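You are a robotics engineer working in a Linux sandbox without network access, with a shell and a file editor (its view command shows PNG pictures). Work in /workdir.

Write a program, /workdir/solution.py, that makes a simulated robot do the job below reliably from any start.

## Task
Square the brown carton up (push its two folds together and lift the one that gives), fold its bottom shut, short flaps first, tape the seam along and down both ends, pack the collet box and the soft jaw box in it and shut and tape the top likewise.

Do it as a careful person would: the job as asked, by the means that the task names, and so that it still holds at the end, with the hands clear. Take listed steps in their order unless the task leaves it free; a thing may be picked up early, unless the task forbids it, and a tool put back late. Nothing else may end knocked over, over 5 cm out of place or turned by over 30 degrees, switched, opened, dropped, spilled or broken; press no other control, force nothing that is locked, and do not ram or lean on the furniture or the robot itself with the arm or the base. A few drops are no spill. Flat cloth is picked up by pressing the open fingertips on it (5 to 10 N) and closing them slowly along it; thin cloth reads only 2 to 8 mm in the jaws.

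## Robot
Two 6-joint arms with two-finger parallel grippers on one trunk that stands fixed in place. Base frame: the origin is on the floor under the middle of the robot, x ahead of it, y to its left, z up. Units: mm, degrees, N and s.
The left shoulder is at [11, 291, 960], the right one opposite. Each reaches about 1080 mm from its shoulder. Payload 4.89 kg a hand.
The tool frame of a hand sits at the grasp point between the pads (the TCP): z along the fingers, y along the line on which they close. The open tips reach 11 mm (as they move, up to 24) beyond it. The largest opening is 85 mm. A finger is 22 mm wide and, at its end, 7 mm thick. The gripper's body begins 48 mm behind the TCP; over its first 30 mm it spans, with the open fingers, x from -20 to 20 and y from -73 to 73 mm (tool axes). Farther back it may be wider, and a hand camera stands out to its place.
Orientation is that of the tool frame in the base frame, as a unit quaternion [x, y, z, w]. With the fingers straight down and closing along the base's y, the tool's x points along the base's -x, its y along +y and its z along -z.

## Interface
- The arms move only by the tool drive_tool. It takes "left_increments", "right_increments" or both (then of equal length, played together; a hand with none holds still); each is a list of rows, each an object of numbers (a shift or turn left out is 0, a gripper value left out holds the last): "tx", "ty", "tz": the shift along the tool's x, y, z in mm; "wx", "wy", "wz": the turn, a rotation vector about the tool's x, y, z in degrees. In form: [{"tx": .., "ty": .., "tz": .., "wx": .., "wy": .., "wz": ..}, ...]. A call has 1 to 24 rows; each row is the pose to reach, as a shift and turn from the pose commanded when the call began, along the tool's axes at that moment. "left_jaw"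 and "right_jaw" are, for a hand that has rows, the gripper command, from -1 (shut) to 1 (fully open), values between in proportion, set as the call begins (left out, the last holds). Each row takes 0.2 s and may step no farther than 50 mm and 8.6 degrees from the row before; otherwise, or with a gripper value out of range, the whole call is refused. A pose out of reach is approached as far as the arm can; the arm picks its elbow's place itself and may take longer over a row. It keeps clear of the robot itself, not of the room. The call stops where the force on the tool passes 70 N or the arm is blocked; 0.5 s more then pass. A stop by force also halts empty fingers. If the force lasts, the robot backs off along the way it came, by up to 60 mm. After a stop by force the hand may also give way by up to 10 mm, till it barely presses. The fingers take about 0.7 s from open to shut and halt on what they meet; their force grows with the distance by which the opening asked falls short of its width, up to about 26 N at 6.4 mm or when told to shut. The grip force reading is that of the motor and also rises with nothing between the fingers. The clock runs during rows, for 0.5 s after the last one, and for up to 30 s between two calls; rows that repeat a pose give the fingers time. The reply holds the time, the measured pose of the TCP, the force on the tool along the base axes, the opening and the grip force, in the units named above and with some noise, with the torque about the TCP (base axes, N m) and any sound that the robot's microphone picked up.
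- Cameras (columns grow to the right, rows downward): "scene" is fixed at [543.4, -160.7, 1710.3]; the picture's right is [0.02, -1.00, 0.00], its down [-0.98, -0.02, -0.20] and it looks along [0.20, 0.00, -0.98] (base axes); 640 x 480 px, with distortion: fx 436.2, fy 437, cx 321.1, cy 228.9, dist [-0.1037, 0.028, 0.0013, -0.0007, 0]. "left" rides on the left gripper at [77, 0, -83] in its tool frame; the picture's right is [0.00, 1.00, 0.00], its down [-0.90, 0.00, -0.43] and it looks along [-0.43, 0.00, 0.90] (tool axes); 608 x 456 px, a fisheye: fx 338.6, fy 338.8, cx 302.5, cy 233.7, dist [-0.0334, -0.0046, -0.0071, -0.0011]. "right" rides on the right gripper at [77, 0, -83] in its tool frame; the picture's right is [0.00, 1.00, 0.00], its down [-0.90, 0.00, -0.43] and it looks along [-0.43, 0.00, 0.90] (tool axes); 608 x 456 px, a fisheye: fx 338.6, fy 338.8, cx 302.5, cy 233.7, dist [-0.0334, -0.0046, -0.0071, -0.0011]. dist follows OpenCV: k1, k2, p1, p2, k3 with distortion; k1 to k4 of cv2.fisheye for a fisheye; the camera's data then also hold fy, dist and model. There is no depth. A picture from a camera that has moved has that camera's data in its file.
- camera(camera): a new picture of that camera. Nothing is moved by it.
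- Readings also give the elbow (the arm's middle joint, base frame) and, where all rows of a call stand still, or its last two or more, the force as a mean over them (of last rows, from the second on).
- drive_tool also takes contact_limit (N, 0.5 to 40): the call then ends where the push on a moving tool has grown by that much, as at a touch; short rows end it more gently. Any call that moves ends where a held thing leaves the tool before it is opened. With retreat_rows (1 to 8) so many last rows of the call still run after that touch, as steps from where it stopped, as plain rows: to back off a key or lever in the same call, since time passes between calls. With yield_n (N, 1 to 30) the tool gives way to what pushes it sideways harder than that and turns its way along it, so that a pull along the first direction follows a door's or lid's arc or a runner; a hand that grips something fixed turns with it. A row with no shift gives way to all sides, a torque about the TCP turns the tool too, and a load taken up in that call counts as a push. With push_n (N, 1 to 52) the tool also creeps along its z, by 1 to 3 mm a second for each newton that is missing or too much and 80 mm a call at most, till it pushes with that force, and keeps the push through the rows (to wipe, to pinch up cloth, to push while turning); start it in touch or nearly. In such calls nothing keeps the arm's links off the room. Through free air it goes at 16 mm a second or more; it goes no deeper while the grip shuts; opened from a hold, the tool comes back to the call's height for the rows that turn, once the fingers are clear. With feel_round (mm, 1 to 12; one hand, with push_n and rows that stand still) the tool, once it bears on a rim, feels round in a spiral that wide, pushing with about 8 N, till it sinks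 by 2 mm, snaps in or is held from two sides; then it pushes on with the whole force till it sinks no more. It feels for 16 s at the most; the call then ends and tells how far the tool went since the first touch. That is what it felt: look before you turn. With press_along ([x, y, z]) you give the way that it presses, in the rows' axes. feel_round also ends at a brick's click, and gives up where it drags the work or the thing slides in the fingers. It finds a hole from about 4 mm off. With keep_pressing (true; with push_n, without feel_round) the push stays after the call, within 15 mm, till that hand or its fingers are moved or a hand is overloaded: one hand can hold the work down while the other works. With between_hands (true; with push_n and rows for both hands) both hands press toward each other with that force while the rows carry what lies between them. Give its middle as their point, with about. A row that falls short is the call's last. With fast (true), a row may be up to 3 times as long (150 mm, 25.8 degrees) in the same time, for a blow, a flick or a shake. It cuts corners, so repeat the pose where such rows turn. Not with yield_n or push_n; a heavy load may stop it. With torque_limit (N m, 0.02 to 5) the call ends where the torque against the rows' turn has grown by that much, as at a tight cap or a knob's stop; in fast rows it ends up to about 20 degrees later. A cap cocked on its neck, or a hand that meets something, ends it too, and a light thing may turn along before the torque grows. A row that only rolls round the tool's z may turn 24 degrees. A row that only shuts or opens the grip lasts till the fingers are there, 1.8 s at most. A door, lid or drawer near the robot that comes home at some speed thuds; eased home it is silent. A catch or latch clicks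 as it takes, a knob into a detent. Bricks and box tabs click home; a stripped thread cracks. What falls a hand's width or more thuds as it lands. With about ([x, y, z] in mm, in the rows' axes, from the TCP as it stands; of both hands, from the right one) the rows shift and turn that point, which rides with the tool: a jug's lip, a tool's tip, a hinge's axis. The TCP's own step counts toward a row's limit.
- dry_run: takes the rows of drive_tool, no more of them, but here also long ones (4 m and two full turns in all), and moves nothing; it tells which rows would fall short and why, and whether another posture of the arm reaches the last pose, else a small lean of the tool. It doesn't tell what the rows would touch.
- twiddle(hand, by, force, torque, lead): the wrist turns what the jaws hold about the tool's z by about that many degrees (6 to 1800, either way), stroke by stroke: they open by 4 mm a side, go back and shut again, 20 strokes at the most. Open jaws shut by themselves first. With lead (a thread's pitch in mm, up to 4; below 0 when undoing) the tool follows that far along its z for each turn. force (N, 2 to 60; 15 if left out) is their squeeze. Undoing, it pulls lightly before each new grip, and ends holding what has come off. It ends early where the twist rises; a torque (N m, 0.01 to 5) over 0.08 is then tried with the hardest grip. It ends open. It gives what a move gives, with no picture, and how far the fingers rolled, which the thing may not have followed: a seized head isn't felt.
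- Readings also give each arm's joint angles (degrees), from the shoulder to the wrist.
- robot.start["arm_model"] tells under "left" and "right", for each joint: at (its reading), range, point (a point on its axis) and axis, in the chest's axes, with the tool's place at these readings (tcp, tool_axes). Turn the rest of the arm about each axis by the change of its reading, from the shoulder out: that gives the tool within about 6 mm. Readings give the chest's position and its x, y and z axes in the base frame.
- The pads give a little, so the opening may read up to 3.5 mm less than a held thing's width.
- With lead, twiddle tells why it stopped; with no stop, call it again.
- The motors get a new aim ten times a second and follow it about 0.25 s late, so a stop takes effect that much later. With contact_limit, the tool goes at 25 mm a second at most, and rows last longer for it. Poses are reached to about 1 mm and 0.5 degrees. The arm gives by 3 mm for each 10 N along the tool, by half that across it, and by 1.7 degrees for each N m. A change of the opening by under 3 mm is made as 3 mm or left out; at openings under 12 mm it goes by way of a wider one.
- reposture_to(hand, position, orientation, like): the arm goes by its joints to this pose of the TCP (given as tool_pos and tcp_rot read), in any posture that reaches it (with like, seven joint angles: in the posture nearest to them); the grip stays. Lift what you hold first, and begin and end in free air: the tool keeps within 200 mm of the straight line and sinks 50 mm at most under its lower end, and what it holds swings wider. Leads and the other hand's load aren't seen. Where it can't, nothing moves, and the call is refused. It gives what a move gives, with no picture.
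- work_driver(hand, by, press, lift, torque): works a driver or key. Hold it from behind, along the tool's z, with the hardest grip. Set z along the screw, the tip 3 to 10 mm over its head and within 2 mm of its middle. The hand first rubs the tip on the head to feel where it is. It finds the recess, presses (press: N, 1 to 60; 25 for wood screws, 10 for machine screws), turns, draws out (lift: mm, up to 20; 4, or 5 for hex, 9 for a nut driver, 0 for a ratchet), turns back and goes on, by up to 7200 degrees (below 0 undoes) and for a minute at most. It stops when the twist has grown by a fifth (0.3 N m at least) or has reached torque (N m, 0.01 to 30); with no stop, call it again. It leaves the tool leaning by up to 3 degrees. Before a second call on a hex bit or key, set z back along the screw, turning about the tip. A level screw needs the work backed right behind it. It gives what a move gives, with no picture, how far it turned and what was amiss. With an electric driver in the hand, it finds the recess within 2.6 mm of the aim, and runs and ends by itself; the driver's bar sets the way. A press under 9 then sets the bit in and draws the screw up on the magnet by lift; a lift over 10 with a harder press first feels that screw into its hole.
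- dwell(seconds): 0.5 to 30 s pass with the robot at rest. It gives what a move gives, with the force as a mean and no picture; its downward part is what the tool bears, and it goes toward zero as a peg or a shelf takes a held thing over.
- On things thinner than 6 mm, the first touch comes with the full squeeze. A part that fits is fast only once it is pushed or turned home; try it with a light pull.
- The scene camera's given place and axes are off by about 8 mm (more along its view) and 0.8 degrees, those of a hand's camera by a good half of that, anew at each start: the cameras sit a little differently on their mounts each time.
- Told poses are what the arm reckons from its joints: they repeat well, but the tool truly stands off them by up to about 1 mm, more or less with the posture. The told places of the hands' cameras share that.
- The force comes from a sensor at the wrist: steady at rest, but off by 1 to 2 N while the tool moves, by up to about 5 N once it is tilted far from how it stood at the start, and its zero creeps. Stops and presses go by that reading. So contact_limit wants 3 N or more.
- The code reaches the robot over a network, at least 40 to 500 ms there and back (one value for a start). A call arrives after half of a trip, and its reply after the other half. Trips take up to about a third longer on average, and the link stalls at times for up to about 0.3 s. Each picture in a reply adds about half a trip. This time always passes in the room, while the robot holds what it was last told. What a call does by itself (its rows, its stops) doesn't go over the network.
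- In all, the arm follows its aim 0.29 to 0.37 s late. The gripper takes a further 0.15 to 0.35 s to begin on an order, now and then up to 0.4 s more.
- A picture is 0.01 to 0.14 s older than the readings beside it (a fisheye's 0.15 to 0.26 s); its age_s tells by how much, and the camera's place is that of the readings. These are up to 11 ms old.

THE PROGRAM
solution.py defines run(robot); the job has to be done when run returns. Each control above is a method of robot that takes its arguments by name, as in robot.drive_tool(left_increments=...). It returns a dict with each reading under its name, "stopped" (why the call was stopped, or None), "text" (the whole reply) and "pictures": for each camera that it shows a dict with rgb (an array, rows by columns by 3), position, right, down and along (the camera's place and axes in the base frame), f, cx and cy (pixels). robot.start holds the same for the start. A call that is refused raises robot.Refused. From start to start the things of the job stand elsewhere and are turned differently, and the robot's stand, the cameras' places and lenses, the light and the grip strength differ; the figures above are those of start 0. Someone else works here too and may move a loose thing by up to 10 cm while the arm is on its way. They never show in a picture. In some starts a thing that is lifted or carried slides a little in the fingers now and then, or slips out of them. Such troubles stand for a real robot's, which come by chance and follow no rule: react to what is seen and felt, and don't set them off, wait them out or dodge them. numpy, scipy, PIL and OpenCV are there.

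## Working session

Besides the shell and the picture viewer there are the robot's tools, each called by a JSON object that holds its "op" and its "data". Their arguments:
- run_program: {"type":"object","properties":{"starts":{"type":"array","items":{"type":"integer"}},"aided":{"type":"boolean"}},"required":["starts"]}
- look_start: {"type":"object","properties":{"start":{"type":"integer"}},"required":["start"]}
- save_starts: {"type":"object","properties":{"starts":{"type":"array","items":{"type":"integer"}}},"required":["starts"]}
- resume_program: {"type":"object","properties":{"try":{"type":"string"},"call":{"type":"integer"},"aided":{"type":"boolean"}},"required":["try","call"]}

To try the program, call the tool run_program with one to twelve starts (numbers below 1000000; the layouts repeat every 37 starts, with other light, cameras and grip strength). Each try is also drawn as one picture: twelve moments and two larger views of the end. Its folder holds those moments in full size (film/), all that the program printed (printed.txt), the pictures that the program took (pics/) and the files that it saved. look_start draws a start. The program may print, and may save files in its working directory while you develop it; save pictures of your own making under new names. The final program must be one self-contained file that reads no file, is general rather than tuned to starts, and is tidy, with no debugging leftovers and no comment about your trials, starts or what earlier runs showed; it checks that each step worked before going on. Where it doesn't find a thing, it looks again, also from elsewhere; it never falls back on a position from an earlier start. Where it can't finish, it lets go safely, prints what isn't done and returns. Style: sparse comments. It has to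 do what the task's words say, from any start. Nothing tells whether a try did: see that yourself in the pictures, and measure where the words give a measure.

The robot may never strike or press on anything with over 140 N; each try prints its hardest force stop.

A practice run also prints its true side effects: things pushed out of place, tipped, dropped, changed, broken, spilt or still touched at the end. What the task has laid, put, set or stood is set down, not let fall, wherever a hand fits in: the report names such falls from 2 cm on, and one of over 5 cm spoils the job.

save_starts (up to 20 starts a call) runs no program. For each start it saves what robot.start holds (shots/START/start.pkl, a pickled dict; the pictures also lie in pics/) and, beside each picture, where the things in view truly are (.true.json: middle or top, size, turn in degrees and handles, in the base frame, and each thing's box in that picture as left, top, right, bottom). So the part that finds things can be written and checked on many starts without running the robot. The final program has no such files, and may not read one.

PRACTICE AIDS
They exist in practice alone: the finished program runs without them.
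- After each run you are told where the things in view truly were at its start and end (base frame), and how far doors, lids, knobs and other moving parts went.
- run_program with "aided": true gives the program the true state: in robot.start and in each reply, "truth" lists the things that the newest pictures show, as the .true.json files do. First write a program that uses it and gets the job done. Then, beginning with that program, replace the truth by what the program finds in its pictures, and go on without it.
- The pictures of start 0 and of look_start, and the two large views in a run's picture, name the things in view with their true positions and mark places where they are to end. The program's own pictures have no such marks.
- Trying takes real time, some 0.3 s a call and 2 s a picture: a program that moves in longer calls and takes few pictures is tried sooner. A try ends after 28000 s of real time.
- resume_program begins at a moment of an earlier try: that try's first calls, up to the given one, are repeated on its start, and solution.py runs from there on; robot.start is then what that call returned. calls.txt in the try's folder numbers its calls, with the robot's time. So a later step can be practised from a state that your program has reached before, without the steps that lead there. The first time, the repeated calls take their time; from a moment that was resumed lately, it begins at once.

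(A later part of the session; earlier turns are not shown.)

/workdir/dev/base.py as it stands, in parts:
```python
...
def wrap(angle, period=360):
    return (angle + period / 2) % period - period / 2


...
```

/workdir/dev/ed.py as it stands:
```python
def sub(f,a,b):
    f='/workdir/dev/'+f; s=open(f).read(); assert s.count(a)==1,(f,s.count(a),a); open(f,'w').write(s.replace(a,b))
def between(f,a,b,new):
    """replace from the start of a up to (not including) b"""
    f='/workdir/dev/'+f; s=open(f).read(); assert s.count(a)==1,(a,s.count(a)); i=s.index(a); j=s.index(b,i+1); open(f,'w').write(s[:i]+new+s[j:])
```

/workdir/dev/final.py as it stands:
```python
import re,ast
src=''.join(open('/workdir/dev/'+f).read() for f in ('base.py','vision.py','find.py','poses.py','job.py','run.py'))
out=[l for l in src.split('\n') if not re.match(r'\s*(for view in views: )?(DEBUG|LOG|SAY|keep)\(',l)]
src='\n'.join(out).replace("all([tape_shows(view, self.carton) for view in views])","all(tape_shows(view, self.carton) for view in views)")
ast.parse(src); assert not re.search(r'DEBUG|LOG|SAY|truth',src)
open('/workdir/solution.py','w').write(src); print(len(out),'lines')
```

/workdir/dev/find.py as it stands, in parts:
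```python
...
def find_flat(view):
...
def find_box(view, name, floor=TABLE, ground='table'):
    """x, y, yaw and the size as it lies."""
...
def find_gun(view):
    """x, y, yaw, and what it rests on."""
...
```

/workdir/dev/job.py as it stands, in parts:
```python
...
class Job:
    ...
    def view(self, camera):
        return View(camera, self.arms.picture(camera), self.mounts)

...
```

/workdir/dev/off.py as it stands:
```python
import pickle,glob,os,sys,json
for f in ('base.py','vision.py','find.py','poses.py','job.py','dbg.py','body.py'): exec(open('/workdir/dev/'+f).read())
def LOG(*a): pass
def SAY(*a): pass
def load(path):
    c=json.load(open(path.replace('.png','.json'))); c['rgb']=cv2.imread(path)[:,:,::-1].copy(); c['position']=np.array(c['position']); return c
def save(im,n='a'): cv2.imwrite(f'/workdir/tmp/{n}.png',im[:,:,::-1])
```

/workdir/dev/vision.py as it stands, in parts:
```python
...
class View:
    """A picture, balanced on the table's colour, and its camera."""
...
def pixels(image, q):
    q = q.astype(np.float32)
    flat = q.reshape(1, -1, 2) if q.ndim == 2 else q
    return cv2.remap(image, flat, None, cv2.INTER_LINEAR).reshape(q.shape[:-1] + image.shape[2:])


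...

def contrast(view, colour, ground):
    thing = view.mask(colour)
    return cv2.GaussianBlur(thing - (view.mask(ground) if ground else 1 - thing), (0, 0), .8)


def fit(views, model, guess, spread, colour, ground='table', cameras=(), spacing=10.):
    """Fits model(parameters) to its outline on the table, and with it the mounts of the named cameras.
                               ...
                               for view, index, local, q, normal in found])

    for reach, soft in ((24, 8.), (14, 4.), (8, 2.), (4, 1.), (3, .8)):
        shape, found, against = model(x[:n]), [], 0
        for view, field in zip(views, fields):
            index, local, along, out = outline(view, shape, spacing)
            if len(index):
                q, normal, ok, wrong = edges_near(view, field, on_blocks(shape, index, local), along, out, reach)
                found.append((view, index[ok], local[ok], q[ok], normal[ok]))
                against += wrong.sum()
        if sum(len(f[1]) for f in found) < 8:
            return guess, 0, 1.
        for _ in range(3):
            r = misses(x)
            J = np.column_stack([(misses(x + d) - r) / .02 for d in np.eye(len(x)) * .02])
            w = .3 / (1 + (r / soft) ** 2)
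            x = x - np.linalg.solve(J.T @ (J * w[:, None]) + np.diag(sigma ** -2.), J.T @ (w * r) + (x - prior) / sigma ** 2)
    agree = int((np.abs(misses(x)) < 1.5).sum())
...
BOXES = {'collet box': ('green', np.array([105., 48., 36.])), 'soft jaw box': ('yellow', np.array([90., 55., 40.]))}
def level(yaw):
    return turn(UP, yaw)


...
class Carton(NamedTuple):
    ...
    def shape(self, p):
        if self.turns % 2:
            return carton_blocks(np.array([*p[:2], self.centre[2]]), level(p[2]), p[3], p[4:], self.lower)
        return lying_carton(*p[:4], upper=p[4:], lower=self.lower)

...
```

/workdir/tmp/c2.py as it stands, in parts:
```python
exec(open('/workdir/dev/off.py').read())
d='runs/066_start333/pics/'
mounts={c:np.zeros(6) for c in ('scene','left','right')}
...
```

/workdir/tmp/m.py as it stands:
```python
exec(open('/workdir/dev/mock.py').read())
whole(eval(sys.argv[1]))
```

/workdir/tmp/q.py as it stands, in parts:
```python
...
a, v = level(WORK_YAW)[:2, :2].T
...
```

```bash
cd /workdir; cat > tmp/c8.py <<'E'
exec(open('/workdir/dev/off.py').read())
from multiprocessing import Pool
MODE=sys.argv[1]
old_edges=edges_near
def mid_edges(view, field, points, along, out, reach):
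    q,normal,ok,wrong=old_edges(view, field, points, along, out, reach)
    t=np.arange(-5,5.01,.5)
    p=pixels(view.rgb,q[:,None]+t[:,None]*normal[:,None])
    inner,outer=p[:,:3].mean(1),p[:,-3:].mean(1)
    d=inner-outer
    share=np.clip(((p-outer[:,None])*d[:,None]).sum(-1)/((d*d).sum(-1)[:,None]+1e-9),0,1)
    shift=np.clip(share.mean(1)*10.5-5.25,-2,2)
    SH.append(np.median(shift[ok]) if ok.any() else 0)
    return q+shift[:,None]*normal,normal,ok,wrong
SH=[]
if 'mid' in MODE: edges_near=mid_edges
if 'stretch' in MODE:
    def fitted(self,views,spacing=10.):
        def model(p):
            global LONG
            LONG=100.+p[-1]; s=self.shape(p[:-1]); LONG=100.; return s
        p,agree,against=fit(views,model,[*self.xy,self.yaw,self.corner,*self.upper,-2],[40,40,15,8,12,12,12,12,3],'brown',spacing=spacing)
        return self._replace(xy=p[:2], yaw=p[2], corner=p[3], upper=tuple(p[4:8])), agree, against
    Carton.fitted=fitted
def pics(d):
    P=sorted((int(os.path.basename(f).split('_')[0]),os.path.basename(f).split('_')[1][:-4],f) for f in glob.glob(d+'/pics/*.png'))
    return [p for p in P if p[0]>0]
def one(d):
    P=pics(d); mounts={c:np.zeros(6) for c in ('scene','left','right')}
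    new=glob.glob('runs/068*'+d[-8:]); Q=pics(new[0]) if new and 'new' in MODE else P
    V=lambda p: View(p[1],load(p[2]),mounts)
    g=find_flat(V(Q[0])); n=next(i for i in range(1,20) if Q[i][1]=='scene')
    pose,ag,ct=fit([V(p) for p in Q[1:n+1]], flat_carton, [*g.xy, g.yaw], [50, 50, 20], 'brown', cameras=tuple(mounts))
    I=[i for i in range(10,len(P)-1) if P[i][1]=='left' and P[i+1][1]=='right' and P[i+1][0]==P[i][0]+1]
    z=lambda i: load(P[i][2])['position'][2]
    taped=[i for i in I if all(P[j][1]=='right' for j in range(i-4,i))]
    jobs=[(next(i for i in I[1:] if z(i)>1060),1,(0,)*4,(0,)*4),(taped[0],1,(90,)*4,(0,)*4),(taped[-1],3,(90,)*4,(90,)*4)]
    R=[]
    for i,turns,up,lo in jobs:
        if turns==3 and z(i)>1000 and len(taped)<2: R.append([np.nan]*5); continue
        vs=[V(P[i]),V(P[i+1])]
        mid=(vs[0].data['position']+vs[1].data['position'])/2; dd=vs[1].data['position']-vs[0].data['position']
        c=Carton(mid[:2],np.degrees(np.arctan2(dd[1],dd[0])),turns,88,up,lo)
        f=c.fitted(vs); a,b=[c.fitted([v])[0] for v in vs]
        R.append([f[1],f[2]*100,f[0].corner,*((a.xy-b.xy)@level(c.yaw)[:2,:2])])
    return np.array(R),[ag,ct*100,mounts['left'][2],mounts['right'][2],*[mounts[c][5] for c in mounts],np.mean(SH[-10:]) if SH else 0]
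if __name__=='__main__':
    D=sorted(glob.glob('runs/055_*')+glob.glob('runs/065_*')+glob.glob('runs/066_*'))
    with Pool(2) as p: out=p.map(one,D)
    R=np.array([o[0] for o in out]); C=np.array([o[1] for o in out])
    print(MODE,'calib mean',C.mean(0),'sd',C.std(0))
    for k in range(3): print(' mean',np.nanmean(R[:,k],0),'sd',np.nanstd(R[:,k],0),'min agree',np.nanmin(R[:,k,0]),'worst against',np.sort(R[:,k,1][~np.isnan(R[:,k,1])])[-4:])
    print(' 333',R[33,0],R[33,1],C[33])
E
for m in plain mid stretch; do python3 tmp/c8.py $m; done
```

```text
plain calib mean [811.8   0.3   1.4   1.3  -0.2  -0.2  -0.1   0. ] sd [48.8  0.5  5.2  6.3  0.5  0.6  0.5  0. ]
 mean [107.5   5.4  89.9   6.2  -0.3] sd [16.9  7.   1.9  1.5  1.6] min agree 69.0 worst against [15.  19.  19.5 33.1]
 mean [127.2   8.2  88.3   4.3  -0.6] sd [24.1 12.6  1.1  2.3  5.2] min agree 30.0 worst against [ 8.5 10.1 22.1 80.3]
 mean [102.6   6.1  92.8   3.4  -0.6] sd [15.   3.   1.2  1.5  1.6] min agree 70.0 worst against [10.2 11.2 12.2 12.7]
 333 [89.  33.1 95.7  9.1  2.9] [106.   22.1  87.7   7.9   4.2] [736.    2.5   3.8  -5.9  -1.5  -1.5  -1.3   0. ]
mid calib mean [800.4   0.2   1.4   1.4  -0.2  -0.2  -0.    0.3] sd [50.8  0.5  5.3  6.3  0.5  0.6  0.4  0.1]
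 mean [140.1   2.4  89.7   1.3  -1. ] sd [12.4  3.7  0.8  1.4  1.6] min agree 99.0 worst against [ 5.   6.5  6.7 21.4]
 mean [153.    7.3  88.1   0.9  -0.6] sd [27.  13.1  0.6  1.4  4.1] min agree 25.0 worst against [ 7.7  8.1  8.9 84.3]
 mean [116.    5.3  92.6   0.3  -0.7] sd [9.9 2.9 0.9 1.4 1.4] min agree 95.0 worst against [ 8.9  9.6 11.2 12.8]
 333 [99.  21.4 91.3  4.   2.3] [102.    8.9  88.1   3.7   3.6] [721.    2.4   3.6  -6.3  -1.5  -1.4  -1.1   0.5]
stretch calib mean [811.8   0.3   1.4   1.3  -0.2  -0.2  -0.1   0. ] sd [48.8  0.5  5.2  6.3  0.5  0.6  0.5  0. ]
 mean [137.    2.7  89.6   2.7  -0.2] sd [8.8 3.7 1.1 1.6 1.6] min agree 118.0 worst against [ 7.6  8.   9.8 18.6]
 mean [150.7   6.7  88.1   0.8  -0.5] sd [24.9 12.5  1.1  1.7  3.9] min agree 26.0 worst against [ 6.4  6.8  6.9 80.6]
 mean [108.4   9.7  93.2  -3.4  -0.6] sd [7.1 2.  1.2 1.5 1.5] min agree 95.0 worst against [12.4 12.5 14.2 15.2]
 333 [118.   18.6  92.6   5.8   3. ] [122.    3.9  88.5   4.    3.9] [736.    2.5   3.8  -5.9  -1.5  -1.5  -1.3   0. ]
```

```bash
cd /workdir; cp dev/vision.py dev/vision_066.py; python3 - <<'E'
exec(open('/workdir/dev/ed.py').read())
sub('vision.py','''def contrast(view, colour, ground):''','''def half_way(view, q, normal):
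    """Moves edge pixels to where the colour is half way from inside to outside, which blur does not shift."""
    profile = pixels(view.rgb, q[:, None] + np.arange(-5, 5.01, .5)[:, None] * normal[:, None])
    outer = profile[:, -3:].mean(1, keepdims=True)
    step = profile[:, :3].mean(1, keepdims=True) - outer
    share = np.clip(((profile - outer) * step).sum(-1) / ((step ** 2).sum(-1) + 1e-9), 0, 1)
    return q + np.clip((share - .5).sum(1) / 2, -2, 2)[:, None] * normal


def contrast(view, colour, ground):''')
sub('vision.py','''                found.append((view, index[ok], local[ok], q[ok], normal[ok]))
''','''                if ground:
                    q = half_way(view, q, normal)
                found.append((view, index[ok], local[ok], q[ok], normal[ok]))
''')
E
cat > tmp/c9.py <<'E'
exec(open('/workdir/dev/off.py').read())
from multiprocessing import Pool
new_half=half_way; old_fit=fit; LAST=[]
def fit(*a,**k):
    r=old_fit(*a,**k); LAST.append(r); return r
def pics(d):
    P=sorted((int(os.path.basename(f).split('_')[0]),os.path.basename(f).split('_')[1][:-4],f) for f in glob.glob(d+'/pics/*.png'))
    return [p for p in P if p[0]>0]
def one(d):
    global half_way
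    P=pics(d); res=[]
    pair={j for i in range(len(P)-1) if P[i][1]=='left' and P[i+1][1]=='right' and P[i+1][0]==P[i][0]+1 for j in (i,i+1)}
    for h in (lambda v,q,n:q,new_half):
        half_way=h; mounts={c:np.zeros(6) for c in ('scene','left','right')}
        V=lambda p: View(p[1],load(p[2]),mounts)
        g=find_flat(V(P[0])); n=next(i for i in range(1,20) if P[i][1]=='scene')
        fit([V(p) for p in P[1:n+1]], flat_carton, [*g.xy, g.yaw], [50, 50, 20], 'brown', cameras=tuple(mounts))
        r={}
        for i,p in enumerate(P):
            if i<n or i in pair: continue
            c=load(p[2])
            if p[1]!='scene' and not(c['along'][2]<-.85 and c['position'][2]>960): continue
            v=V(p)
            if p[1]!='right':
                for name in BOXES:
                    LAST.clear(); f=find_box(v,name)
                    if f: r[name,p[1],i]=(f[0],max(l[1] for l in LAST),f[1][2])
            if p[1]!='left':
                LAST.clear(); f=find_gun(v)
                if f: r['gun',p[1],i]=(f[0],max(l[1] for l in LAST),f[1])
        res.append(r)
    return d,res
if __name__=='__main__':
    D=sorted(glob.glob('runs/055_*')+glob.glob('runs/065_*')+glob.glob('runs/066_*'))[::2]+['runs/066_start333']
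    with Pool(2) as p: out=p.map(one,D)
    S={}
    for d,(a,b) in out:
        for k in set(a)|set(b):
            if k in a and k in b and a[k][2]==b[k][2]:
                dd=b[k][0]-a[k][0]; S.setdefault(k[:2],[]).append([np.hypot(*dd[:2]),abs(wrap(dd[2],180)),a[k][1],b[k][1]])
            else: print(d,k,a.get(k),b.get(k))
    for k,v in S.items(): v=np.array(v); print(k,len(v),'mean',v.mean(0),'max',v.max(0)[:2],'min',v.min(0)[2:])
E
time python3 tmp/c9.py
```

```text
('soft jaw box', 'left') 132 mean [ 0.6  0.4 66.2 61.3] max [2.8 2.3] min [30. 29.]
('collet box', 'left') 95 mean [ 0.7  0.2 69.3 64.1] max [3.6 1. ] min [39. 38.]
('soft jaw box', 'scene') 63 mean [ 1.   0.8 73.8 74.6] max [2.4 2.8] min [50. 53.]
('gun', 'right') 123 mean [ 0.8  0.2 57.7 58. ] max [2.5 1.6] min [34. 35.]
('gun', 'scene') 73 mean [ 1.3  0.2 57.3 58.1] max [2.9 1. ] min [48. 44.]
('collet box', 'scene') 63 mean [ 0.7  0.8 68.  65.6] max [2.9 2.1] min [58. 54.]
real	5m18.629s
user	9m8.664s
sys	0m7.988s
```

```bash
cd /workdir; python3 tmp/c7.py 068 old | grep ^068; sed -e "s#d='runs/066_start333/pics/'#d='runs/068_start333/pics/'#" -e "s#^views=.*#views=[V(os.path.basename(f)[:-4]) for f in sorted(glob.glob(d+'*.png'))[4:]]; d='runs/066_start333/pics/'#" tmp/c2.py > tmp/c2b.py; python3 tmp/c2b.py | sed 's/np.float64//g' | grep -v "^  " | cut -c1-260; python3 tmp/m.py "(0,32)" 2>&1 | tail -8 | cut -c1-200; python3 dev/final.py; cp solution.py dev/final_069.py
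```

```text
068_start300 yaw -45.0 1130 0.00 rolls [-0.5 -0.4 -0.1] ends 120 0.02 corner 90.1 L-R(a,v) [4.4 0.2]
068_start307 yaw -45.1 1057 0.00 rolls [ 0.3 -0.3 -0.3] ends 136 0.02 corner 89.5 L-R(a,v) [3.4 0.2]
068_start330 yaw -56.9 945 0.00 rolls [-0.  -0.8 -0.4] ends 119 0.01 corner 89.0 L-R(a,v) [ 3.5 -0.4]
068_start332 yaw -24.1 995 0.00 rolls [ 0.3 -0.  -0.3] ends 127 0.00 corner 89.7 L-R(a,v) [3.5 0. ]
068_start333 yaw -16.1 826 0.03 rolls [-1.  -1.  -0.5] ends 102 0.07 corner 89.7 L-R(a,v) [4.6 0.4]
Carton(xy=array([ 812.7, -171.3]), yaw=(-17.23790014627002), turns=0, corner=2.0, upper=(0, 0, 0, 0), lower=(0, 0, 0, 0))
(array([ 812.5, -172.1,  -16.1]), 826, (0.029377203290212248))
{'scene': array([ 2. , -1.2, -4.9, -0.1, -0.2, -1. ]), 'left': array([ 0.2,  1. ,  3.6,  0.8,  0.3, -1. ]), 'right': array([ 0.2, -3.3, -6.3,  0.6,  0.2, -0.5])}
(Carton(xy=array([661.2, -73. ]), yaw=(-70.98301754208592), turns=1, corner=(89.67616626204779), upper=((-0.18064916843447765), (-2.1274121055487663), (0.2576756344677504), (0.0)), lower=(0, 0, 0, 0)), 102, (0.07272727272661157))
(Carton(xy=array([658.1, -72.8]), yaw=(-72.94511965291204), turns=1, corner=(85.40266790083), upper=((87.5659439948288), (90.0), (85.70968047563794), (90.0)), lower=(0, 0, 0, 0)), 78, (0.19587628865777446))
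tape/up_right_end {'gap': (33, 0, (31, 35))}
tape/along_seam {'gap': (13, 0, (34, 35)), 'gun': (22, 0, (3, 34))}
tape/lay_gun_down {'z': (-10, 32, 80)}
turn_over/turn_to/handle {'box': (20, 0, 33)}
pack/splay/bend_flaps {'gap': (31, 32, (36, 36))}
pack/splay/expect/check_carton/see_carton/end_views {'gap': (39, 32, (36, 36))}
fold_top/shut/bend_flaps {'gap': (4, 0, (34, 34))}
fold_top/shut/tuck {'gap': (36, 32, (37, 35))}
1684 lines
```

```bash
cd /workdir; wc -l solution.py; cmp solution.py dev/final_069.py && echo same; python3 -c "import ast;ast.parse(open('solution.py').read());print('ok')"; ls
```

```text
1683 solution.py
same
ok
dev
pics
runs
shots
solution.py
start0
tmp
```

{"op": "run_program", "data": {"starts": [336,337,338,339,340,341,342,343,344,345,346,347]}}

```text
start 336: the program ran to its end; ended at 1114 s after 428 calls; force stops 0; side effects: none; picture: runs/069_start336/film.png
truly, at the start (base frame, mm): brown carton middle [755.0, -187.0, 742.0], turned -61.0 degrees; collet box middle [561.0, -94.0, 758.0], turned 84.0 degrees; brown carton inside top [716.0, -208.0, 813.0], turned -61.0 degrees; soft jaw box middle [649.0, -5.0, 760.0], turned -134.0 degrees; brown carton left bottom flap middle [668.0, -200.0, 748.0], turned to 0.0 degrees (shut 90.0, open 0.0); brown carton front bottom flap middle [679.0, -228.0, 742.0], turned to 0.0 degrees (shut 90.0, open 0.0); brown carton back bottom flap middle [746.0, -351.0, 751.0], turned to 0.0 degrees (shut 90.0, open 0.0); brown carton left wall middle [740.0, -160.0, 748.0], turned to 2.0 degrees (shut 90.0, open 0.0); brown carton back wall middle [822.0, -309.0, 751.0], turned to 178.0 degrees (shut 90.0, open 0.0); brown carton left top flap middle [812.0, -121.0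, 748.0], turned to 0.0 degrees (shut 90.0, open 0.0); brown carton front top flap middle [830.0, -145.0, 742.0], turned to 0.0 degrees (shut 90.0, open 0.0); brown carton back top flap middle [898.0, -268.0, 751.0], turned to 0.0 degrees (shut 90.0, open 0.0)
truly, at the end (base frame, mm): brown carton middle [736.0, 3.0, 792.0], turned -46.0 degrees
truly, parts that move: brown carton left bottom flap turns from 90 (shut) to 0 (open) degrees: 0 at the start, 0 to 157.9 on the way, 89.7 at the end; brown carton front bottom flap turns from 90 (shut) to 0 (open) degrees: 0 at the start, 0 to 90.4 on the way, 90 at the end; brown carton back bottom flap turns from 90 (shut) to 0 (open) degrees: 0 at the start, 0 to 90.3 on the way, 90 at the end; brown carton left wall turns from 90 (shut) to 0 (open) degrees: 2 at the start, 2 to 135 on the way, 89.1 at the end; brown carton back wall turns from 90 (shut) to 0 (open) degrees: 178 at the start, 45 to 178 on the way, 90.9 at the end; brown carton left top flap turns from 90 (shut) to 0 (open) degrees: 0 at the start, 0 to 117.4 on the way, 89.9 at the end; brown carton front top flap turns from 90 (shut) to 0 (open) degrees: 0 at the start, -51.1 to 90.3 on the way, 90.2 at the end; brown carton back top flap turns from 90 (shut) to 0 (open) degrees: 0 at the start, -39.4 to 90.3 on the way, 90.1 at the end
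The carton is packed and taped.

start 337: the program ran to its end; ended at 1207 s after 486 calls; force stops 0; side effects: none; picture: runs/069_start337/film.png
truly, at the start (base frame, mm): brown carton middle [682.0, -95.0, 742.0], turned -45.0 degrees; collet box middle [539.0, -20.0, 758.0], turned -142.0 degrees; brown carton inside top [651.0, -127.0, 813.0], turned -45.0 degrees; soft jaw box middle [639.0, 161.0, 760.0], turned -160.0 degrees; brown carton back bottom flap middle [720.0, -255.0, 751.0], turned to 0.0 degrees (shut 90.0, open 0.0); brown carton left top flap middle [719.0, -16.0, 748.0], turned to 0.0 degrees (shut 90.0, open 0.0); brown carton back wall middle [781.0, -194.0, 751.0], turned to 178.0 degrees (shut 90.0, open 0.0); brown carton front bottom flap middle [621.0, -157.0, 742.0], turned to 0.0 degrees (shut 90.0, open 0.0); brown carton front top flap middle [743.0, -34.0, 742.0], turned to 0.0 degrees (shut 90.0, open 0.0); brown carton left wall middle [661.0, -74.0, 748.0], turned to 2.0 degrees (shut 90.0, open 0.0); brown carton left bottom flap middle [603.0, -132.0, 748.0], turned to 0.0 degrees (shut 90.0, open 0.0); brown carton back top flap middle [842.0, -133.0, 751.0], turned to 0.0 degrees (shut 90.0, open 0.0); leaflet middle [968.0, 91.0, 873.0], turned -45.0 degrees; red tape gun middle [969.0, -341.0, 769.0], turned 55.0 degrees
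truly, at the end (base frame, mm): brown carton middle [698.0, -36.0, 792.0], turned -46.0 degrees
truly, parts that move: brown carton back bottom flap turns from 90 (shut) to 0 (open) degrees: 0 at the start, 0 to 90.3 on the way, 90 at the end; brown carton left top flap turns from 90 (shut) to 0 (open) degrees: 0 at the start, 0 to 116.4 on the way, 89.7 at the end; brown carton back wall turns from 90 (shut) to 0 (open) degrees: 178 at the start, 45 to 178 on the way, 91.2 at the end; brown carton front bottom flap turns from 90 (shut) to 0 (open) degrees: 0 at the start, 0 to 90.3 on the way, 90 at the end; brown carton front top flap turns from 90 (shut) to 0 (open) degrees: 0 at the start, -50.7 to 90.1 on the way, 90 at the end; brown carton left wall turns from 90 (shut) to 0 (open) degrees: 2 at the start, 2 to 135 on the way, 88.8 at the end; brown carton left bottom flap turns from 90 (shut) to 0 (open) degrees: 0 at the start, 0 to 144.5 on the way, 89.7 at the end; brown carton back top flap turns from 90 (shut) to 0 (open) degrees: 0 at the start, -40.2 to 90.1 on the way, 89.9 at the end
The carton is packed and taped.

start 338: the program ran to its end; ended at 1266 s after 552 calls; force stops 0; side effects: none; picture: runs/069_start338/film.png
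truly, at the start (base frame, mm): brown carton middle [702.0, -193.0, 742.0], turned -31.0 degrees; collet box middle [549.0, 81.0, 758.0], turned -102.0 degrees; brown carton inside top [678.0, -231.0, 813.0], turned -31.0 degrees; soft jaw box middle [719.0, 53.0, 760.0], turned -139.0 degrees; brown carton left bottom flap middle [633.0, -247.0, 748.0], turned to 0.0 degrees (shut 90.0, open 0.0); brown carton front bottom flap middle [657.0, -267.0, 742.0], turned to 0.0 degrees (shut 90.0, open 0.0); brown carton left wall middle [676.0, -177.0, 748.0], turned to 2.0 degrees (shut 90.0, open 0.0); brown carton back bottom flap middle [776.0, -339.0, 751.0], turned to 0.0 degrees (shut 90.0, open 0.0); brown carton left top flap middle [719.0, -107.0, 748.0], turned to 0.0 degrees (shut 90.0, open 0.0); brown carton back wall middle [821.0, -266.0, 751.0], turned to 178.0 degrees (shut 90.0, open 0.0); brown carton front top flap middle [747.0, -119.0, 742.0], turned to 0.0 degrees (shut 90.0, open 0.0); leaflet middle [994.0, 138.0, 873.0], turned -47.0 degrees
truly, at the end (base frame, mm): brown carton middle [650.0, -82.0, 861.0], turned -38.0 degrees; collet box middle [418.0, 20.0, 758.0], turned 45.0 degrees; brown carton inside top [694.0, -26.0, 906.0], turned -38.0 degrees; soft jaw box middle [650.0, 252.0, 760.0], turned -135.0 degrees
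truly, parts that move: brown carton left bottom flap turns from 90 (shut) to 0 (open) degrees: 0 at the start, 0 to 147.5 on the way, 88.5 at the end; brown carton front bottom flap turns from 90 (shut) to 0 (open) degrees: 0 at the start, 0 to 87.6 on the way, 50.8 at the end; brown carton left wall turns from 90 (shut) to 0 (open) degrees: 2 at the start, 2 to 135 on the way, 88.1 at the end; brown carton back bottom flap turns from 90 (shut) to 0 (open) degrees: 0 at the start, 0 to 88.2 on the way, 51.2 at the end; brown carton left top flap turns from 90 (shut) to 0 (open) degrees: 0 at the start, 0 to 0 on the way, 0 at the end; brown carton back wall turns from 90 (shut) to 0 (open) degrees: 178 at the start, 45 to 178 on the way, 91.9 at the end; brown carton front top flap turns from 90 (shut) to 0 (open) degrees: 0 at the start, 0 to 0.5 on the way, 0.3 at the end; brown carton back top flap turns from 90 (shut) to 0 (open) degrees: 0 at the start, -0.1 to 0.7 on the way, 0.7 at the end
Stopped, since the tape gun is not in sight. Not done: tape the bottom, turn it over, pack the boxes, fold the top, tape the top, put the tape gun back.

start 339: the program ran to its end; ended at 1324 s after 557 calls; force stops 0; side effects: none; picture: runs/069_start339/film.png
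truly, at the start (base frame, mm): brown carton middle [794.0, -87.0, 742.0], turned -50.0 degrees; collet box middle [530.0, -38.0, 758.0], turned -154.0 degrees; brown carton inside top [760.0, -116.0, 813.0], turned -50.0 degrees; soft jaw box middle [647.0, 30.0, 760.0], turned -108.0 degrees; brown carton back bottom flap middle [818.0, -250.0, 751.0], turned to 0.0 degrees (shut 90.0, open 0.0); brown carton right bottom flap middle [840.0, -270.0, 744.0], turned to -0.0 degrees (shut 90.0, open 0.0); brown carton front bottom flap middle [728.0, -143.0, 742.0], turned to 0.0 degrees (shut 90.0, open 0.0); brown carton left bottom flap middle [711.0, -117.0, 748.0], turned to 0.0 degrees (shut 90.0, open 0.0); brown carton back wall middle [884.0, -194.0, 751.0], turned to 178.0 degrees (shut 90.0, open 0.0); brown carton left top flap middle [838.0, -11.0, 748.0], turned to 0.0 degrees (shut 90.0, open 0.0); brown carton left wall middle [774.0, -64.0, 748.0], turned to 2.0 degrees (shut 90.0, open 0.0)
truly, at the end (base frame, mm): brown carton middle [742.0, 12.0, 792.0], turned -46.0 degrees
truly, parts that move: brown carton back bottom flap turns from 90 (shut) to 0 (open) degrees: 0 at the start, 0 to 90.3 on the way, 90 at the end; brown carton right bottom flap turns from 90 (shut) to 0 (open) degrees: -0 at the start, -0 to 144.4 on the way, 89.7 at the end; brown carton front bottom flap turns from 90 (shut) to 0 (open) degrees: 0 at the start, 0 to 90.4 on the way, 90 at the end; brown carton left bottom flap turns from 90 (shut) to 0 (open) degrees: 0 at the start, 0 to 155.1 on the way, 89.7 at the end; brown carton back wall turns from 90 (shut) to 0 (open) degrees: 178 at the start, 45 to 178 on the way, 91.4 at the end; brown carton left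 top flap turns from 90 (shut) to 0 (open) degrees: 0 at the start, 0 to 117.1 on the way, 89.7 at the end; brown carton left wall turns from 90 (shut) to 0 (open) degrees: 2 at the start, 2 to 135 on the way, 88.6 at the end; brown carton front top flap turns from 90 (shut) to 0 (open) degrees: 0 at the start, -44 to 90 on the way, 90 at the end
The carton is packed and taped.

start 340: the program ran to its end; ended at 1015 s after 431 calls; force stops 0; side effects: none; picture: runs/069_start340/film.png
truly, at the start (base frame, mm): brown carton middle [735.0, -122.0, 742.0], turned -43.0 degrees; collet box middle [587.0, -14.0, 758.0], turned 111.0 degrees; brown carton inside top [705.0, -155.0, 813.0], turned -43.0 degrees; soft jaw box middle [544.0, 136.0, 760.0], turned 4.0 degrees; brown carton back bottom flap middle [779.0, -281.0, 751.0], turned to 0.0 degrees (shut 90.0, open 0.0); brown carton front bottom flap middle [677.0, -185.0, 742.0], turned to 0.0 degrees (shut 90.0, open 0.0); brown carton back wall middle [838.0, -217.0, 751.0], turned to 178.0 degrees (shut 90.0, open 0.0); brown carton left bottom flap middle [657.0, -162.0, 748.0], turned to 0.0 degrees (shut 90.0, open 0.0); brown carton left top flap middle [769.0, -41.0, 748.0], turned to 0.0 degrees (shut 90.0, open 0.0); brown carton left wall middle [713.0, -102.0, 748.0], turned to 2.0 degrees (shut 90.0, open 0.0); red tape gun middle [1004.0, -376.0, 769.0], turned 55.0 degrees
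truly, at the end (base frame, mm): brown carton middle [705.0, -24.0, 792.0], turned -45.0 degrees
truly, parts that move: brown carton back bottom flap turns from 90 (shut) to 0 (open) degrees: 0 at the start, 0 to 90.3 on the way, 90 at the end; brown carton front bottom flap turns from 90 (shut) to 0 (open) degrees: 0 at the start, 0 to 90.4 on the way, 90 at the end; brown carton back wall turns from 90 (shut) to 0 (open) degrees: 178 at the start, 45 to 178 on the way, 92.4 at the end; brown carton left bottom flap turns from 90 (shut) to 0 (open) degrees: 0 at the start, 0 to 151.5 on the way, 89.7 at the end; brown carton left top flap turns from 90 (shut) to 0 (open) degrees: 0 at the start, 0 to 117.6 on the way, 89.9 at the end; brown carton left wall turns from 90 (shut) to 0 (open) degrees: 2 at the start, 2 to 135 on the way, 87.6 at the end; brown carton front top flap turns from 90 (shut) to 0 (open) degrees: 0 at the start, -41.7 to 90.3 on the way, 90.3 at the end; brown carton back top flap turns from 90 (shut) to 0 (open) degrees: 0 at the start, -48.7 to 90.3 on the way, 90.1 at the end
The carton is packed and taped.

start 341: the program ran to its end; ended at 1086 s after 453 calls; force stops 0; side effects: none; picture: runs/069_start341/film.png
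truly, at the start (base frame, mm): brown carton middle [655.0, -152.0, 742.0], turned -39.0 degrees; collet box middle [530.0, -50.0, 758.0], turned -134.0 degrees; brown carton inside top [627.0, -187.0, 813.0], turned -39.0 degrees; soft jaw box middle [641.0, 155.0, 760.0], turned 78.0 degrees; brown carton back bottom flap middle [710.0, -307.0, 751.0], turned to 0.0 degrees (shut 90.0, open 0.0); brown carton front bottom flap middle [601.0, -220.0, 742.0], turned to 0.0 degrees (shut 90.0, open 0.0); brown carton left bottom flap middle [580.0, -198.0, 748.0], turned to 0.0 degrees (shut 90.0, open 0.0); brown carton back wall middle [764.0, -239.0, 751.0], turned to 178.0 degrees (shut 90.0, open 0.0); brown carton left wall middle [631.0, -133.0, 748.0], turned to 2.0 degrees (shut 90.0, open 0.0); brown carton left top flap middle [682.0, -69.0, 748.0], turned to 0.0 degrees (shut 90.0, open 0.0); brown carton front top flap middle [708.0, -85.0, 742.0], turned to 0.0 degrees (shut 90.0, open 0.0); brown carton back top flap middle [818.0, -172.0, 751.0], turned to 0.0 degrees (shut 90.0, open 0.0); leaflet middle [939.0, 143.0, 873.0], turned -53.0 degrees
truly, at the end (base frame, mm): brown carton middle [720.0, -9.0, 792.0], turned -46.0 degrees
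truly, parts that move: brown carton back bottom flap turns from 90 (shut) to 0 (open) degrees: 0 at the start, 0 to 90.3 on the way, 90 at the end; brown carton front bottom flap turns from 90 (shut) to 0 (open) degrees: 0 at the start, 0 to 90.4 on the way, 90 at the end; brown carton left bottom flap turns from 90 (shut) to 0 (open) degrees: 0 at the start, 0 to 153.7 on the way, 89.7 at the end; brown carton back wall turns from 90 (shut) to 0 (open) degrees: 178 at the start, 45 to 178 on the way, 92.4 at the end; brown carton left wall turns from 90 (shut) to 0 (open) degrees: 2 at the start, 2 to 135 on the way, 87.6 at the end; brown carton left top flap turns from 90 (shut) to 0 (open) degrees: 0 at the start, 0 to 118 on the way, 89.9 at the end; brown carton front top flap turns from 90 (shut) to 0 (open) degrees: 0 at the start, -42.4 to 90.3 on the way, 90.2 at the end; brown carton back top flap turns from 90 (shut) to 0 (open) degrees: 0 at the start, -49.2 to 90.3 on the way, 90.1 at the end
The carton is packed and taped.

start 342: the program ran to its end; ended at 972 s after 406 calls; force stops 0; side effects: none; picture: runs/069_start342/film.png
truly, at the start (base frame, mm): brown carton middle [781.0, 47.0, 742.0], turned -44.0 degrees; collet box middle [510.0, 76.0, 758.0], turned -80.0 degrees; brown carton inside top [750.0, 15.0, 813.0], turned -44.0 degrees; soft jaw box middle [617.0, 243.0, 760.0], turned 166.0 degrees; brown carton left bottom flap middle [702.0, 8.0, 748.0], turned to 0.0 degrees (shut 90.0, open 0.0); brown carton front bottom flap middle [721.0, -16.0, 742.0], turned to 0.0 degrees (shut 90.0, open 0.0); brown carton back bottom flap middle [823.0, -112.0, 751.0], turned to 0.0 degrees (shut 90.0, open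 0.0); brown carton left top flap middle [816.0, 127.0, 748.0], turned to 0.0 degrees (shut 90.0, open 0.0)
truly, at the end (base frame, mm): brown carton middle [744.0, 14.0, 792.0], turned -46.0 degrees
truly, parts that move: brown carton left bottom flap turns from 90 (shut) to 0 (open) degrees: 0 at the start, 0 to 148.1 on the way, 89.7 at the end; brown carton front bottom flap turns from 90 (shut) to 0 (open) degrees: 0 at the start, 0 to 90.3 on the way, 90 at the end; brown carton back bottom flap turns from 90 (shut) to 0 (open) degrees: 0 at the start, 0 to 90.3 on the way, 90 at the end; brown carton left top flap turns from 90 (shut) to 0 (open) degrees: 0 at the start, 0 to 115.3 on the way, 89.9 at the end; brown carton left wall turns from 90 (shut) to 0 (open) degrees: 2 at the start, 2 to 135 on the way, 87.9 at the end; brown carton front top flap turns from 90 (shut) to 0 (open) degrees: 0 at the start, -46.9 to 90.3 on the way, 90.2 at the end; brown carton back wall turns from 90 (shut) to 0 (open) degrees: 178 at the start, 45 to 178 on the way, 92.1 at the end; brown carton back top flap turns from 90 (shut) to 0 (open) degrees: 0 at the start, -42.2 to 90.3 on the way, 90.1 at the end
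The carton is packed and taped.

start 343: the program ran to its end; ended at 1355 s after 530 calls; force stops 0; side effects: none; picture: runs/069_start343/film.png
truly, at the start (base frame, mm): brown carton middle [826.0, -157.0, 742.0], turned -65.0 degrees; collet box middle [532.0, 65.0, 758.0], turned 51.0 degrees; brown carton inside top [786.0, -176.0, 813.0], turned -65.0 degrees; soft jaw box middle [736.0, 77.0, 760.0], turned -156.0 degrees; brown carton back bottom flap middle [808.0, -321.0, 751.0], turned to 0.0 degrees (shut 90.0, open 0.0); brown carton front bottom flap middle [748.0, -194.0, 742.0], turned to 0.0 degrees (shut 90.0, open 0.0); brown carton back wall middle [886.0, -284.0, 751.0], turned to 178.0 degrees (shut 90.0, open 0.0); brown carton left bottom flap middle [739.0, -165.0, 748.0], turned to 0.0 degrees (shut 90.0, open 0.0); leaflet middle [984.0, 119.0, 873.0], turned -39.0 degrees
truly, at the end (base frame, mm): brown carton middle [724.0, -4.0, 792.0], turned -45.0 degrees
truly, parts that move: brown carton back bottom flap turns from 90 (shut) to 0 (open) degrees: 0 at the start, 0 to 90.3 on the way, 90 at the end; brown carton front bottom flap turns from 90 (shut) to 0 (open) degrees: 0 at the start, 0 to 90.4 on the way, 90 at the end; brown carton back wall turns from 90 (shut) to 0 (open) degrees: 178 at the start, 45 to 178 on the way, 92.2 at the end; brown carton left bottom flap turns from 90 (shut) to 0 (open) degrees: 0 at the start, 0 to 148.7 on the way, 89.7 at the end; brown carton left wall turns from 90 (shut) to 0 (open) degrees: 2 at the start, 2 to 135 on the way, 87.8 at the end; brown carton left top flap turns from 90 (shut) to 0 (open) degrees: 0 at the start, 0 to 118.2 on the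 way, 89.9 at the end; brown carton front top flap turns from 90 (shut) to 0 (open) degrees: 0 at the start, -43.2 to 90.3 on the way, 90.2 at the end; brown carton back top flap turns from 90 (shut) to 0 (open) degrees: 0 at the start, -48.4 to 90.3 on the way, 90.1 at the end
The carton is packed and taped.

start 344: the program ran to its end; ended at 1091 s after 449 calls; force stops 0; side effects: none; picture: runs/069_start344/film.png
truly, at the start (base frame, mm): brown carton middle [753.0, -25.0, 742.0], turned -45.0 degrees; collet box middle [544.0, 38.0, 758.0], turned -22.0 degrees; brown carton inside top [722.0, -56.0, 813.0], turned -45.0 degrees; soft jaw box middle [642.0, 238.0, 760.0], turned 148.0 degrees; brown carton left bottom flap middle [673.0, -62.0, 748.0], turned to 0.0 degrees (shut 90.0, open 0.0); brown carton front bottom flap middle [692.0, -86.0, 742.0], turned to 0.0 degrees (shut 90.0, open 0.0); brown carton back bottom flap middle [791.0, -185.0, 751.0], turned to 0.0 degrees (shut 90.0, open 0.0); brown carton left wall middle [732.0, -3.0, 748.0], turned to 2.0 degrees (shut 90.0, open 0.0); brown carton back wall middle [852.0, -124.0, 751.0], turned to 178.0 degrees (shut 90.0, open 0.0); brown carton left top flap middle [790.0, 55.0, 748.0], turned to 0.0 degrees (shut 90.0, open 0.0); brown carton front top flap middle [814.0, 36.0, 742.0], turned to 0.0 degrees (shut 90.0, open 0.0)
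truly, at the end (base frame, mm): brown carton middle [742.0, 13.0, 792.0], turned -45.0 degrees
truly, parts that move: brown carton left bottom flap turns from 90 (shut) to 0 (open) degrees: 0 at the start, 0 to 150.5 on the way, 89.7 at the end; brown carton front bottom flap turns from 90 (shut) to 0 (open) degrees: 0 at the start, 0 to 90.3 on the way, 90 at the end; brown carton back bottom flap turns from 90 (shut) to 0 (open) degrees: 0 at the start, 0 to 90.3 on the way, 90 at the end; brown carton left wall turns from 90 (shut) to 0 (open) degrees: 2 at the start, 2 to 135 on the way, 87.7 at the end; brown carton back wall turns from 90 (shut) to 0 (open) degrees: 178 at the start, 45 to 178 on the way, 92.3 at the end; brown carton left top flap turns from 90 (shut) to 0 (open) degrees: 0 at the start, 0 to 116.2 on the way, 89.9 at the end; brown carton front top flap turns from 90 (shut) to 0 (open) degrees: 0 at the start, -47.2 to 90.3 on the way, 90.3 at the end; brown carton back top flap turns from 90 (shut) to 0 (open) degrees: 0 at the start, -43.2 to 90.3 on the way, 90.1 at the end
The carton is packed and taped.

start 345: the program ran to its end; ended at 990 s after 425 calls; force stops 0; side effects: none; picture: runs/069_start345/film.png
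truly, at the start (base frame, mm): brown carton middle [788.0, -60.0, 742.0], turned -45.0 degrees; collet box middle [650.0, 105.0, 758.0], turned -54.0 degrees; brown carton inside top [757.0, -92.0, 813.0], turned -45.0 degrees; soft jaw box middle [706.0, 231.0, 760.0], turned -72.0 degrees; brown carton front bottom flap middle [727.0, -121.0, 742.0], turned to 0.0 degrees (shut 90.0, open 0.0); brown carton back bottom flap middle [826.0, -220.0, 751.0], turned to 0.0 degrees (shut 90.0, open 0.0); brown carton left bottom flap middle [709.0, -97.0, 748.0], turned to 0.0 degrees (shut 90.0, open 0.0); brown carton left wall middle [767.0, -39.0, 748.0], turned to 2.0 degrees (shut 90.0, open 0.0); brown carton back wall middle [887.0, -159.0, 751.0], turned to 178.0 degrees (shut 90.0, open 0.0)
truly, at the end (base frame, mm): brown carton middle [748.0, 22.0, 792.0], turned -45.0 degrees
truly, parts that move: brown carton front bottom flap turns from 90 (shut) to 0 (open) degrees: 0 at the start, 0 to 90.3 on the way, 90 at the end; brown carton back bottom flap turns from 90 (shut) to 0 (open) degrees: 0 at the start, 0 to 90.3 on the way, 90 at the end; brown carton left bottom flap turns from 90 (shut) to 0 (open) degrees: 0 at the start, 0 to 150.8 on the way, 89.7 at the end; brown carton left wall turns from 90 (shut) to 0 (open) degrees: 2 at the start, 2 to 135 on the way, 87.7 at the end; brown carton back wall turns from 90 (shut) to 0 (open) degrees: 178 at the start, 45 to 178 on the way, 92.3 at the end; brown carton left top flap turns from 90 (shut) to 0 (open) degrees: 0 at the start, 0 to 117.4 on the way, 89.9 at the end; brown carton front top flap turns from 90 (shut) to 0 (open) degrees: 0 at the start, -41.4 to 90.3 on the way, 90.2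 at the end; brown carton back top flap turns from 90 (shut) to 0 (open) degrees: 0 at the start, -49.7 to 90.3 on the way, 90.1 at the end
The carton is packed and taped.

start 346: the program ran to its end; ended at 1279 s after 520 calls; force stops 0; side effects: none; picture: runs/069_start346/film.png
truly, at the start (base frame, mm): brown carton middle [691.0, -124.0, 742.0], turned 39.0 degrees; collet box middle [744.0, 165.0, 758.0], turned -31.0 degrees; brown carton inside top [719.0, -159.0, 813.0], turned 39.0 degrees; soft jaw box middle [643.0, 61.0, 760.0], turned 19.0 degrees; brown carton front top flap middle [637.0, -57.0, 742.0], turned to 0.0 degrees (shut 90.0, open 0.0); brown carton left top flap middle [616.0, -79.0, 748.0], turned to 0.0 degrees (shut 90.0, open 0.0); brown carton back top flap middle [746.0, 31.0, 751.0], turned to 0.0 degrees (shut 90.0, open 0.0); brown carton left bottom flap middle [720.0, -207.0, 748.0], turned to 0.0 degrees (shut 90.0, open 0.0); brown carton left wall middle [668.0, -143.0, 748.0], turned to 2.0 degrees (shut 90.0, open 0.0); brown carton front bottom flap middle [745.0, -191.0, 742.0], turned to 0.0 degrees (shut 90.0, open 0.0); brown carton back wall middle [800.0, -36.0, 751.0], turned to 178.0 degrees (shut 90.0, open 0.0); brown carton back bottom flap middle [854.0, -103.0, 751.0], turned to 0.0 degrees (shut 90.0, open 0.0)
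truly, at the end (base frame, mm): brown carton middle [737.0, 6.0, 792.0], turned -45.0 degrees
truly, parts that move: brown carton front top flap turns from 90 (shut) to 0 (open) degrees: 0 at the start, -47.8 to 90.3 on the way, 90.2 at the end; brown carton left top flap turns from 90 (shut) to 0 (open) degrees: 0 at the start, 0 to 116 on the way, 89.9 at the end; brown carton back top flap turns from 90 (shut) to 0 (open) degrees: 0 at the start, -43 to 90.3 on the way, 90.1 at the end; brown carton left bottom flap turns from 90 (shut) to 0 (open) degrees: 0 at the start, 0 to 149.4 on the way, 89.7 at the end; brown carton left wall turns from 90 (shut) to 0 (open) degrees: 2 at the start, 2 to 135 on the way, 88 at the end; brown carton front bottom flap turns from 90 (shut) to 0 (open) degrees: 0 at the start, 0 to 90.3 on the way, 90 at the end; brown carton back wall turns from 90 (shut) to 0 (open) degrees: 178 at the start, 45 to 178 on the way, 92 at the end; brown carton back bottom flap turns from 90 (shut) to 0 (open) degrees: 0 at the start, 0 to 90.3 on the way, 90 at the end
The carton is packed and taped.

start 347: the program ran to its end; ended at 1242 s after 568 calls; force stops 0; side effects: none; picture: runs/069_start347/film.png
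truly, at the start (base frame, mm): brown carton middle [660.0, -93.0, 742.0], turned -53.0 degrees; collet box middle [747.0, 137.0, 758.0], turned -161.0 degrees; brown carton inside top [624.0, -119.0, 813.0], turned -53.0 degrees; soft jaw box middle [617.0, 224.0, 760.0], turned 106.0 degrees; brown carton back bottom flap middle [674.0, -257.0, 751.0], turned to 0.0 degrees (shut 90.0, open 0.0); brown carton front bottom flap middle [591.0, -144.0, 742.0], turned to 0.0 degrees (shut 90.0, open 0.0); brown carton left bottom flap middle [576.0, -118.0, 748.0], turned to 0.0 degrees (shut 90.0, open 0.0); brown carton back wall middle [744.0, -205.0, 751.0], turned to 178.0 degrees (shut 90.0, open 0.0); brown carton left wall middle [642.0, -69.0, 748.0], turned to 2.0 degrees (shut 90.0, open 0.0); leaflet middle [1023.0, 167.0, 873.0], turned -42.0 degrees; brown carton left top flap middle [709.0, -20.0, 748.0], turned to 0.0 degrees (shut 90.0, open 0.0); brown carton back top flap middle [813.0, -154.0, 751.0], turned to 0.0 degrees (shut 90.0, open 0.0); brown carton front top flap middle [730.0, -41.0, 742.0], turned to 0.0 degrees (shut 90.0, open 0.0)
truly, at the end (base frame, mm): brown carton middle [634.0, -98.0, 861.0], turned -39.0 degrees; collet box middle [713.0, 317.0, 758.0], turned -136.0 degrees; brown carton inside top [679.0, -42.0, 906.0], turned -39.0 degrees; soft jaw box middle [617.0, 224.0, 760.0], turned 106.0 degrees
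truly, parts that move: brown carton back bottom flap turns from 90 (shut) to 0 (open) degrees: 0 at the start, 0 to 86.8 on the way, 50.2 at the end; brown carton front bottom flap turns from 90 (shut) to 0 (open) degrees: 0 at the start, 0 to 89.2 on the way, 51.8 at the end; brown carton left bottom flap turns from 90 (shut) to 0 (open) degrees: 0 at the start, 0 to 146.2 on the way, 88.5 at the end; brown carton back wall turns from 90 (shut) to 0 (open) degrees: 178 at the start, 45 to 178 on the way, 92.1 at the end; brown carton left wall turns from 90 (shut) to 0 (open) degrees: 2 at the start, 2 to 135 on the way, 87.9 at the end; brown carton left top flap turns from 90 (shut) to 0 (open) degrees: 0 at the start, 0 to 0 on the way, 0 at the end; brown carton back top flap turns from 90 (shut) to 0 (open) degrees: 0 at the start, -0.3 to 0.4 on the way, -0.3 at the end; brown carton front top flap turns from 90 (shut) to 0 (open) degrees: 0 at the start, 0 to 1.5 on the way, 1.5 at the end
Stopped, since a thing lies out of reach. Not done: tape the bottom, turn it over, pack the boxes, fold the top, tape the top, put the tape gun back.
```

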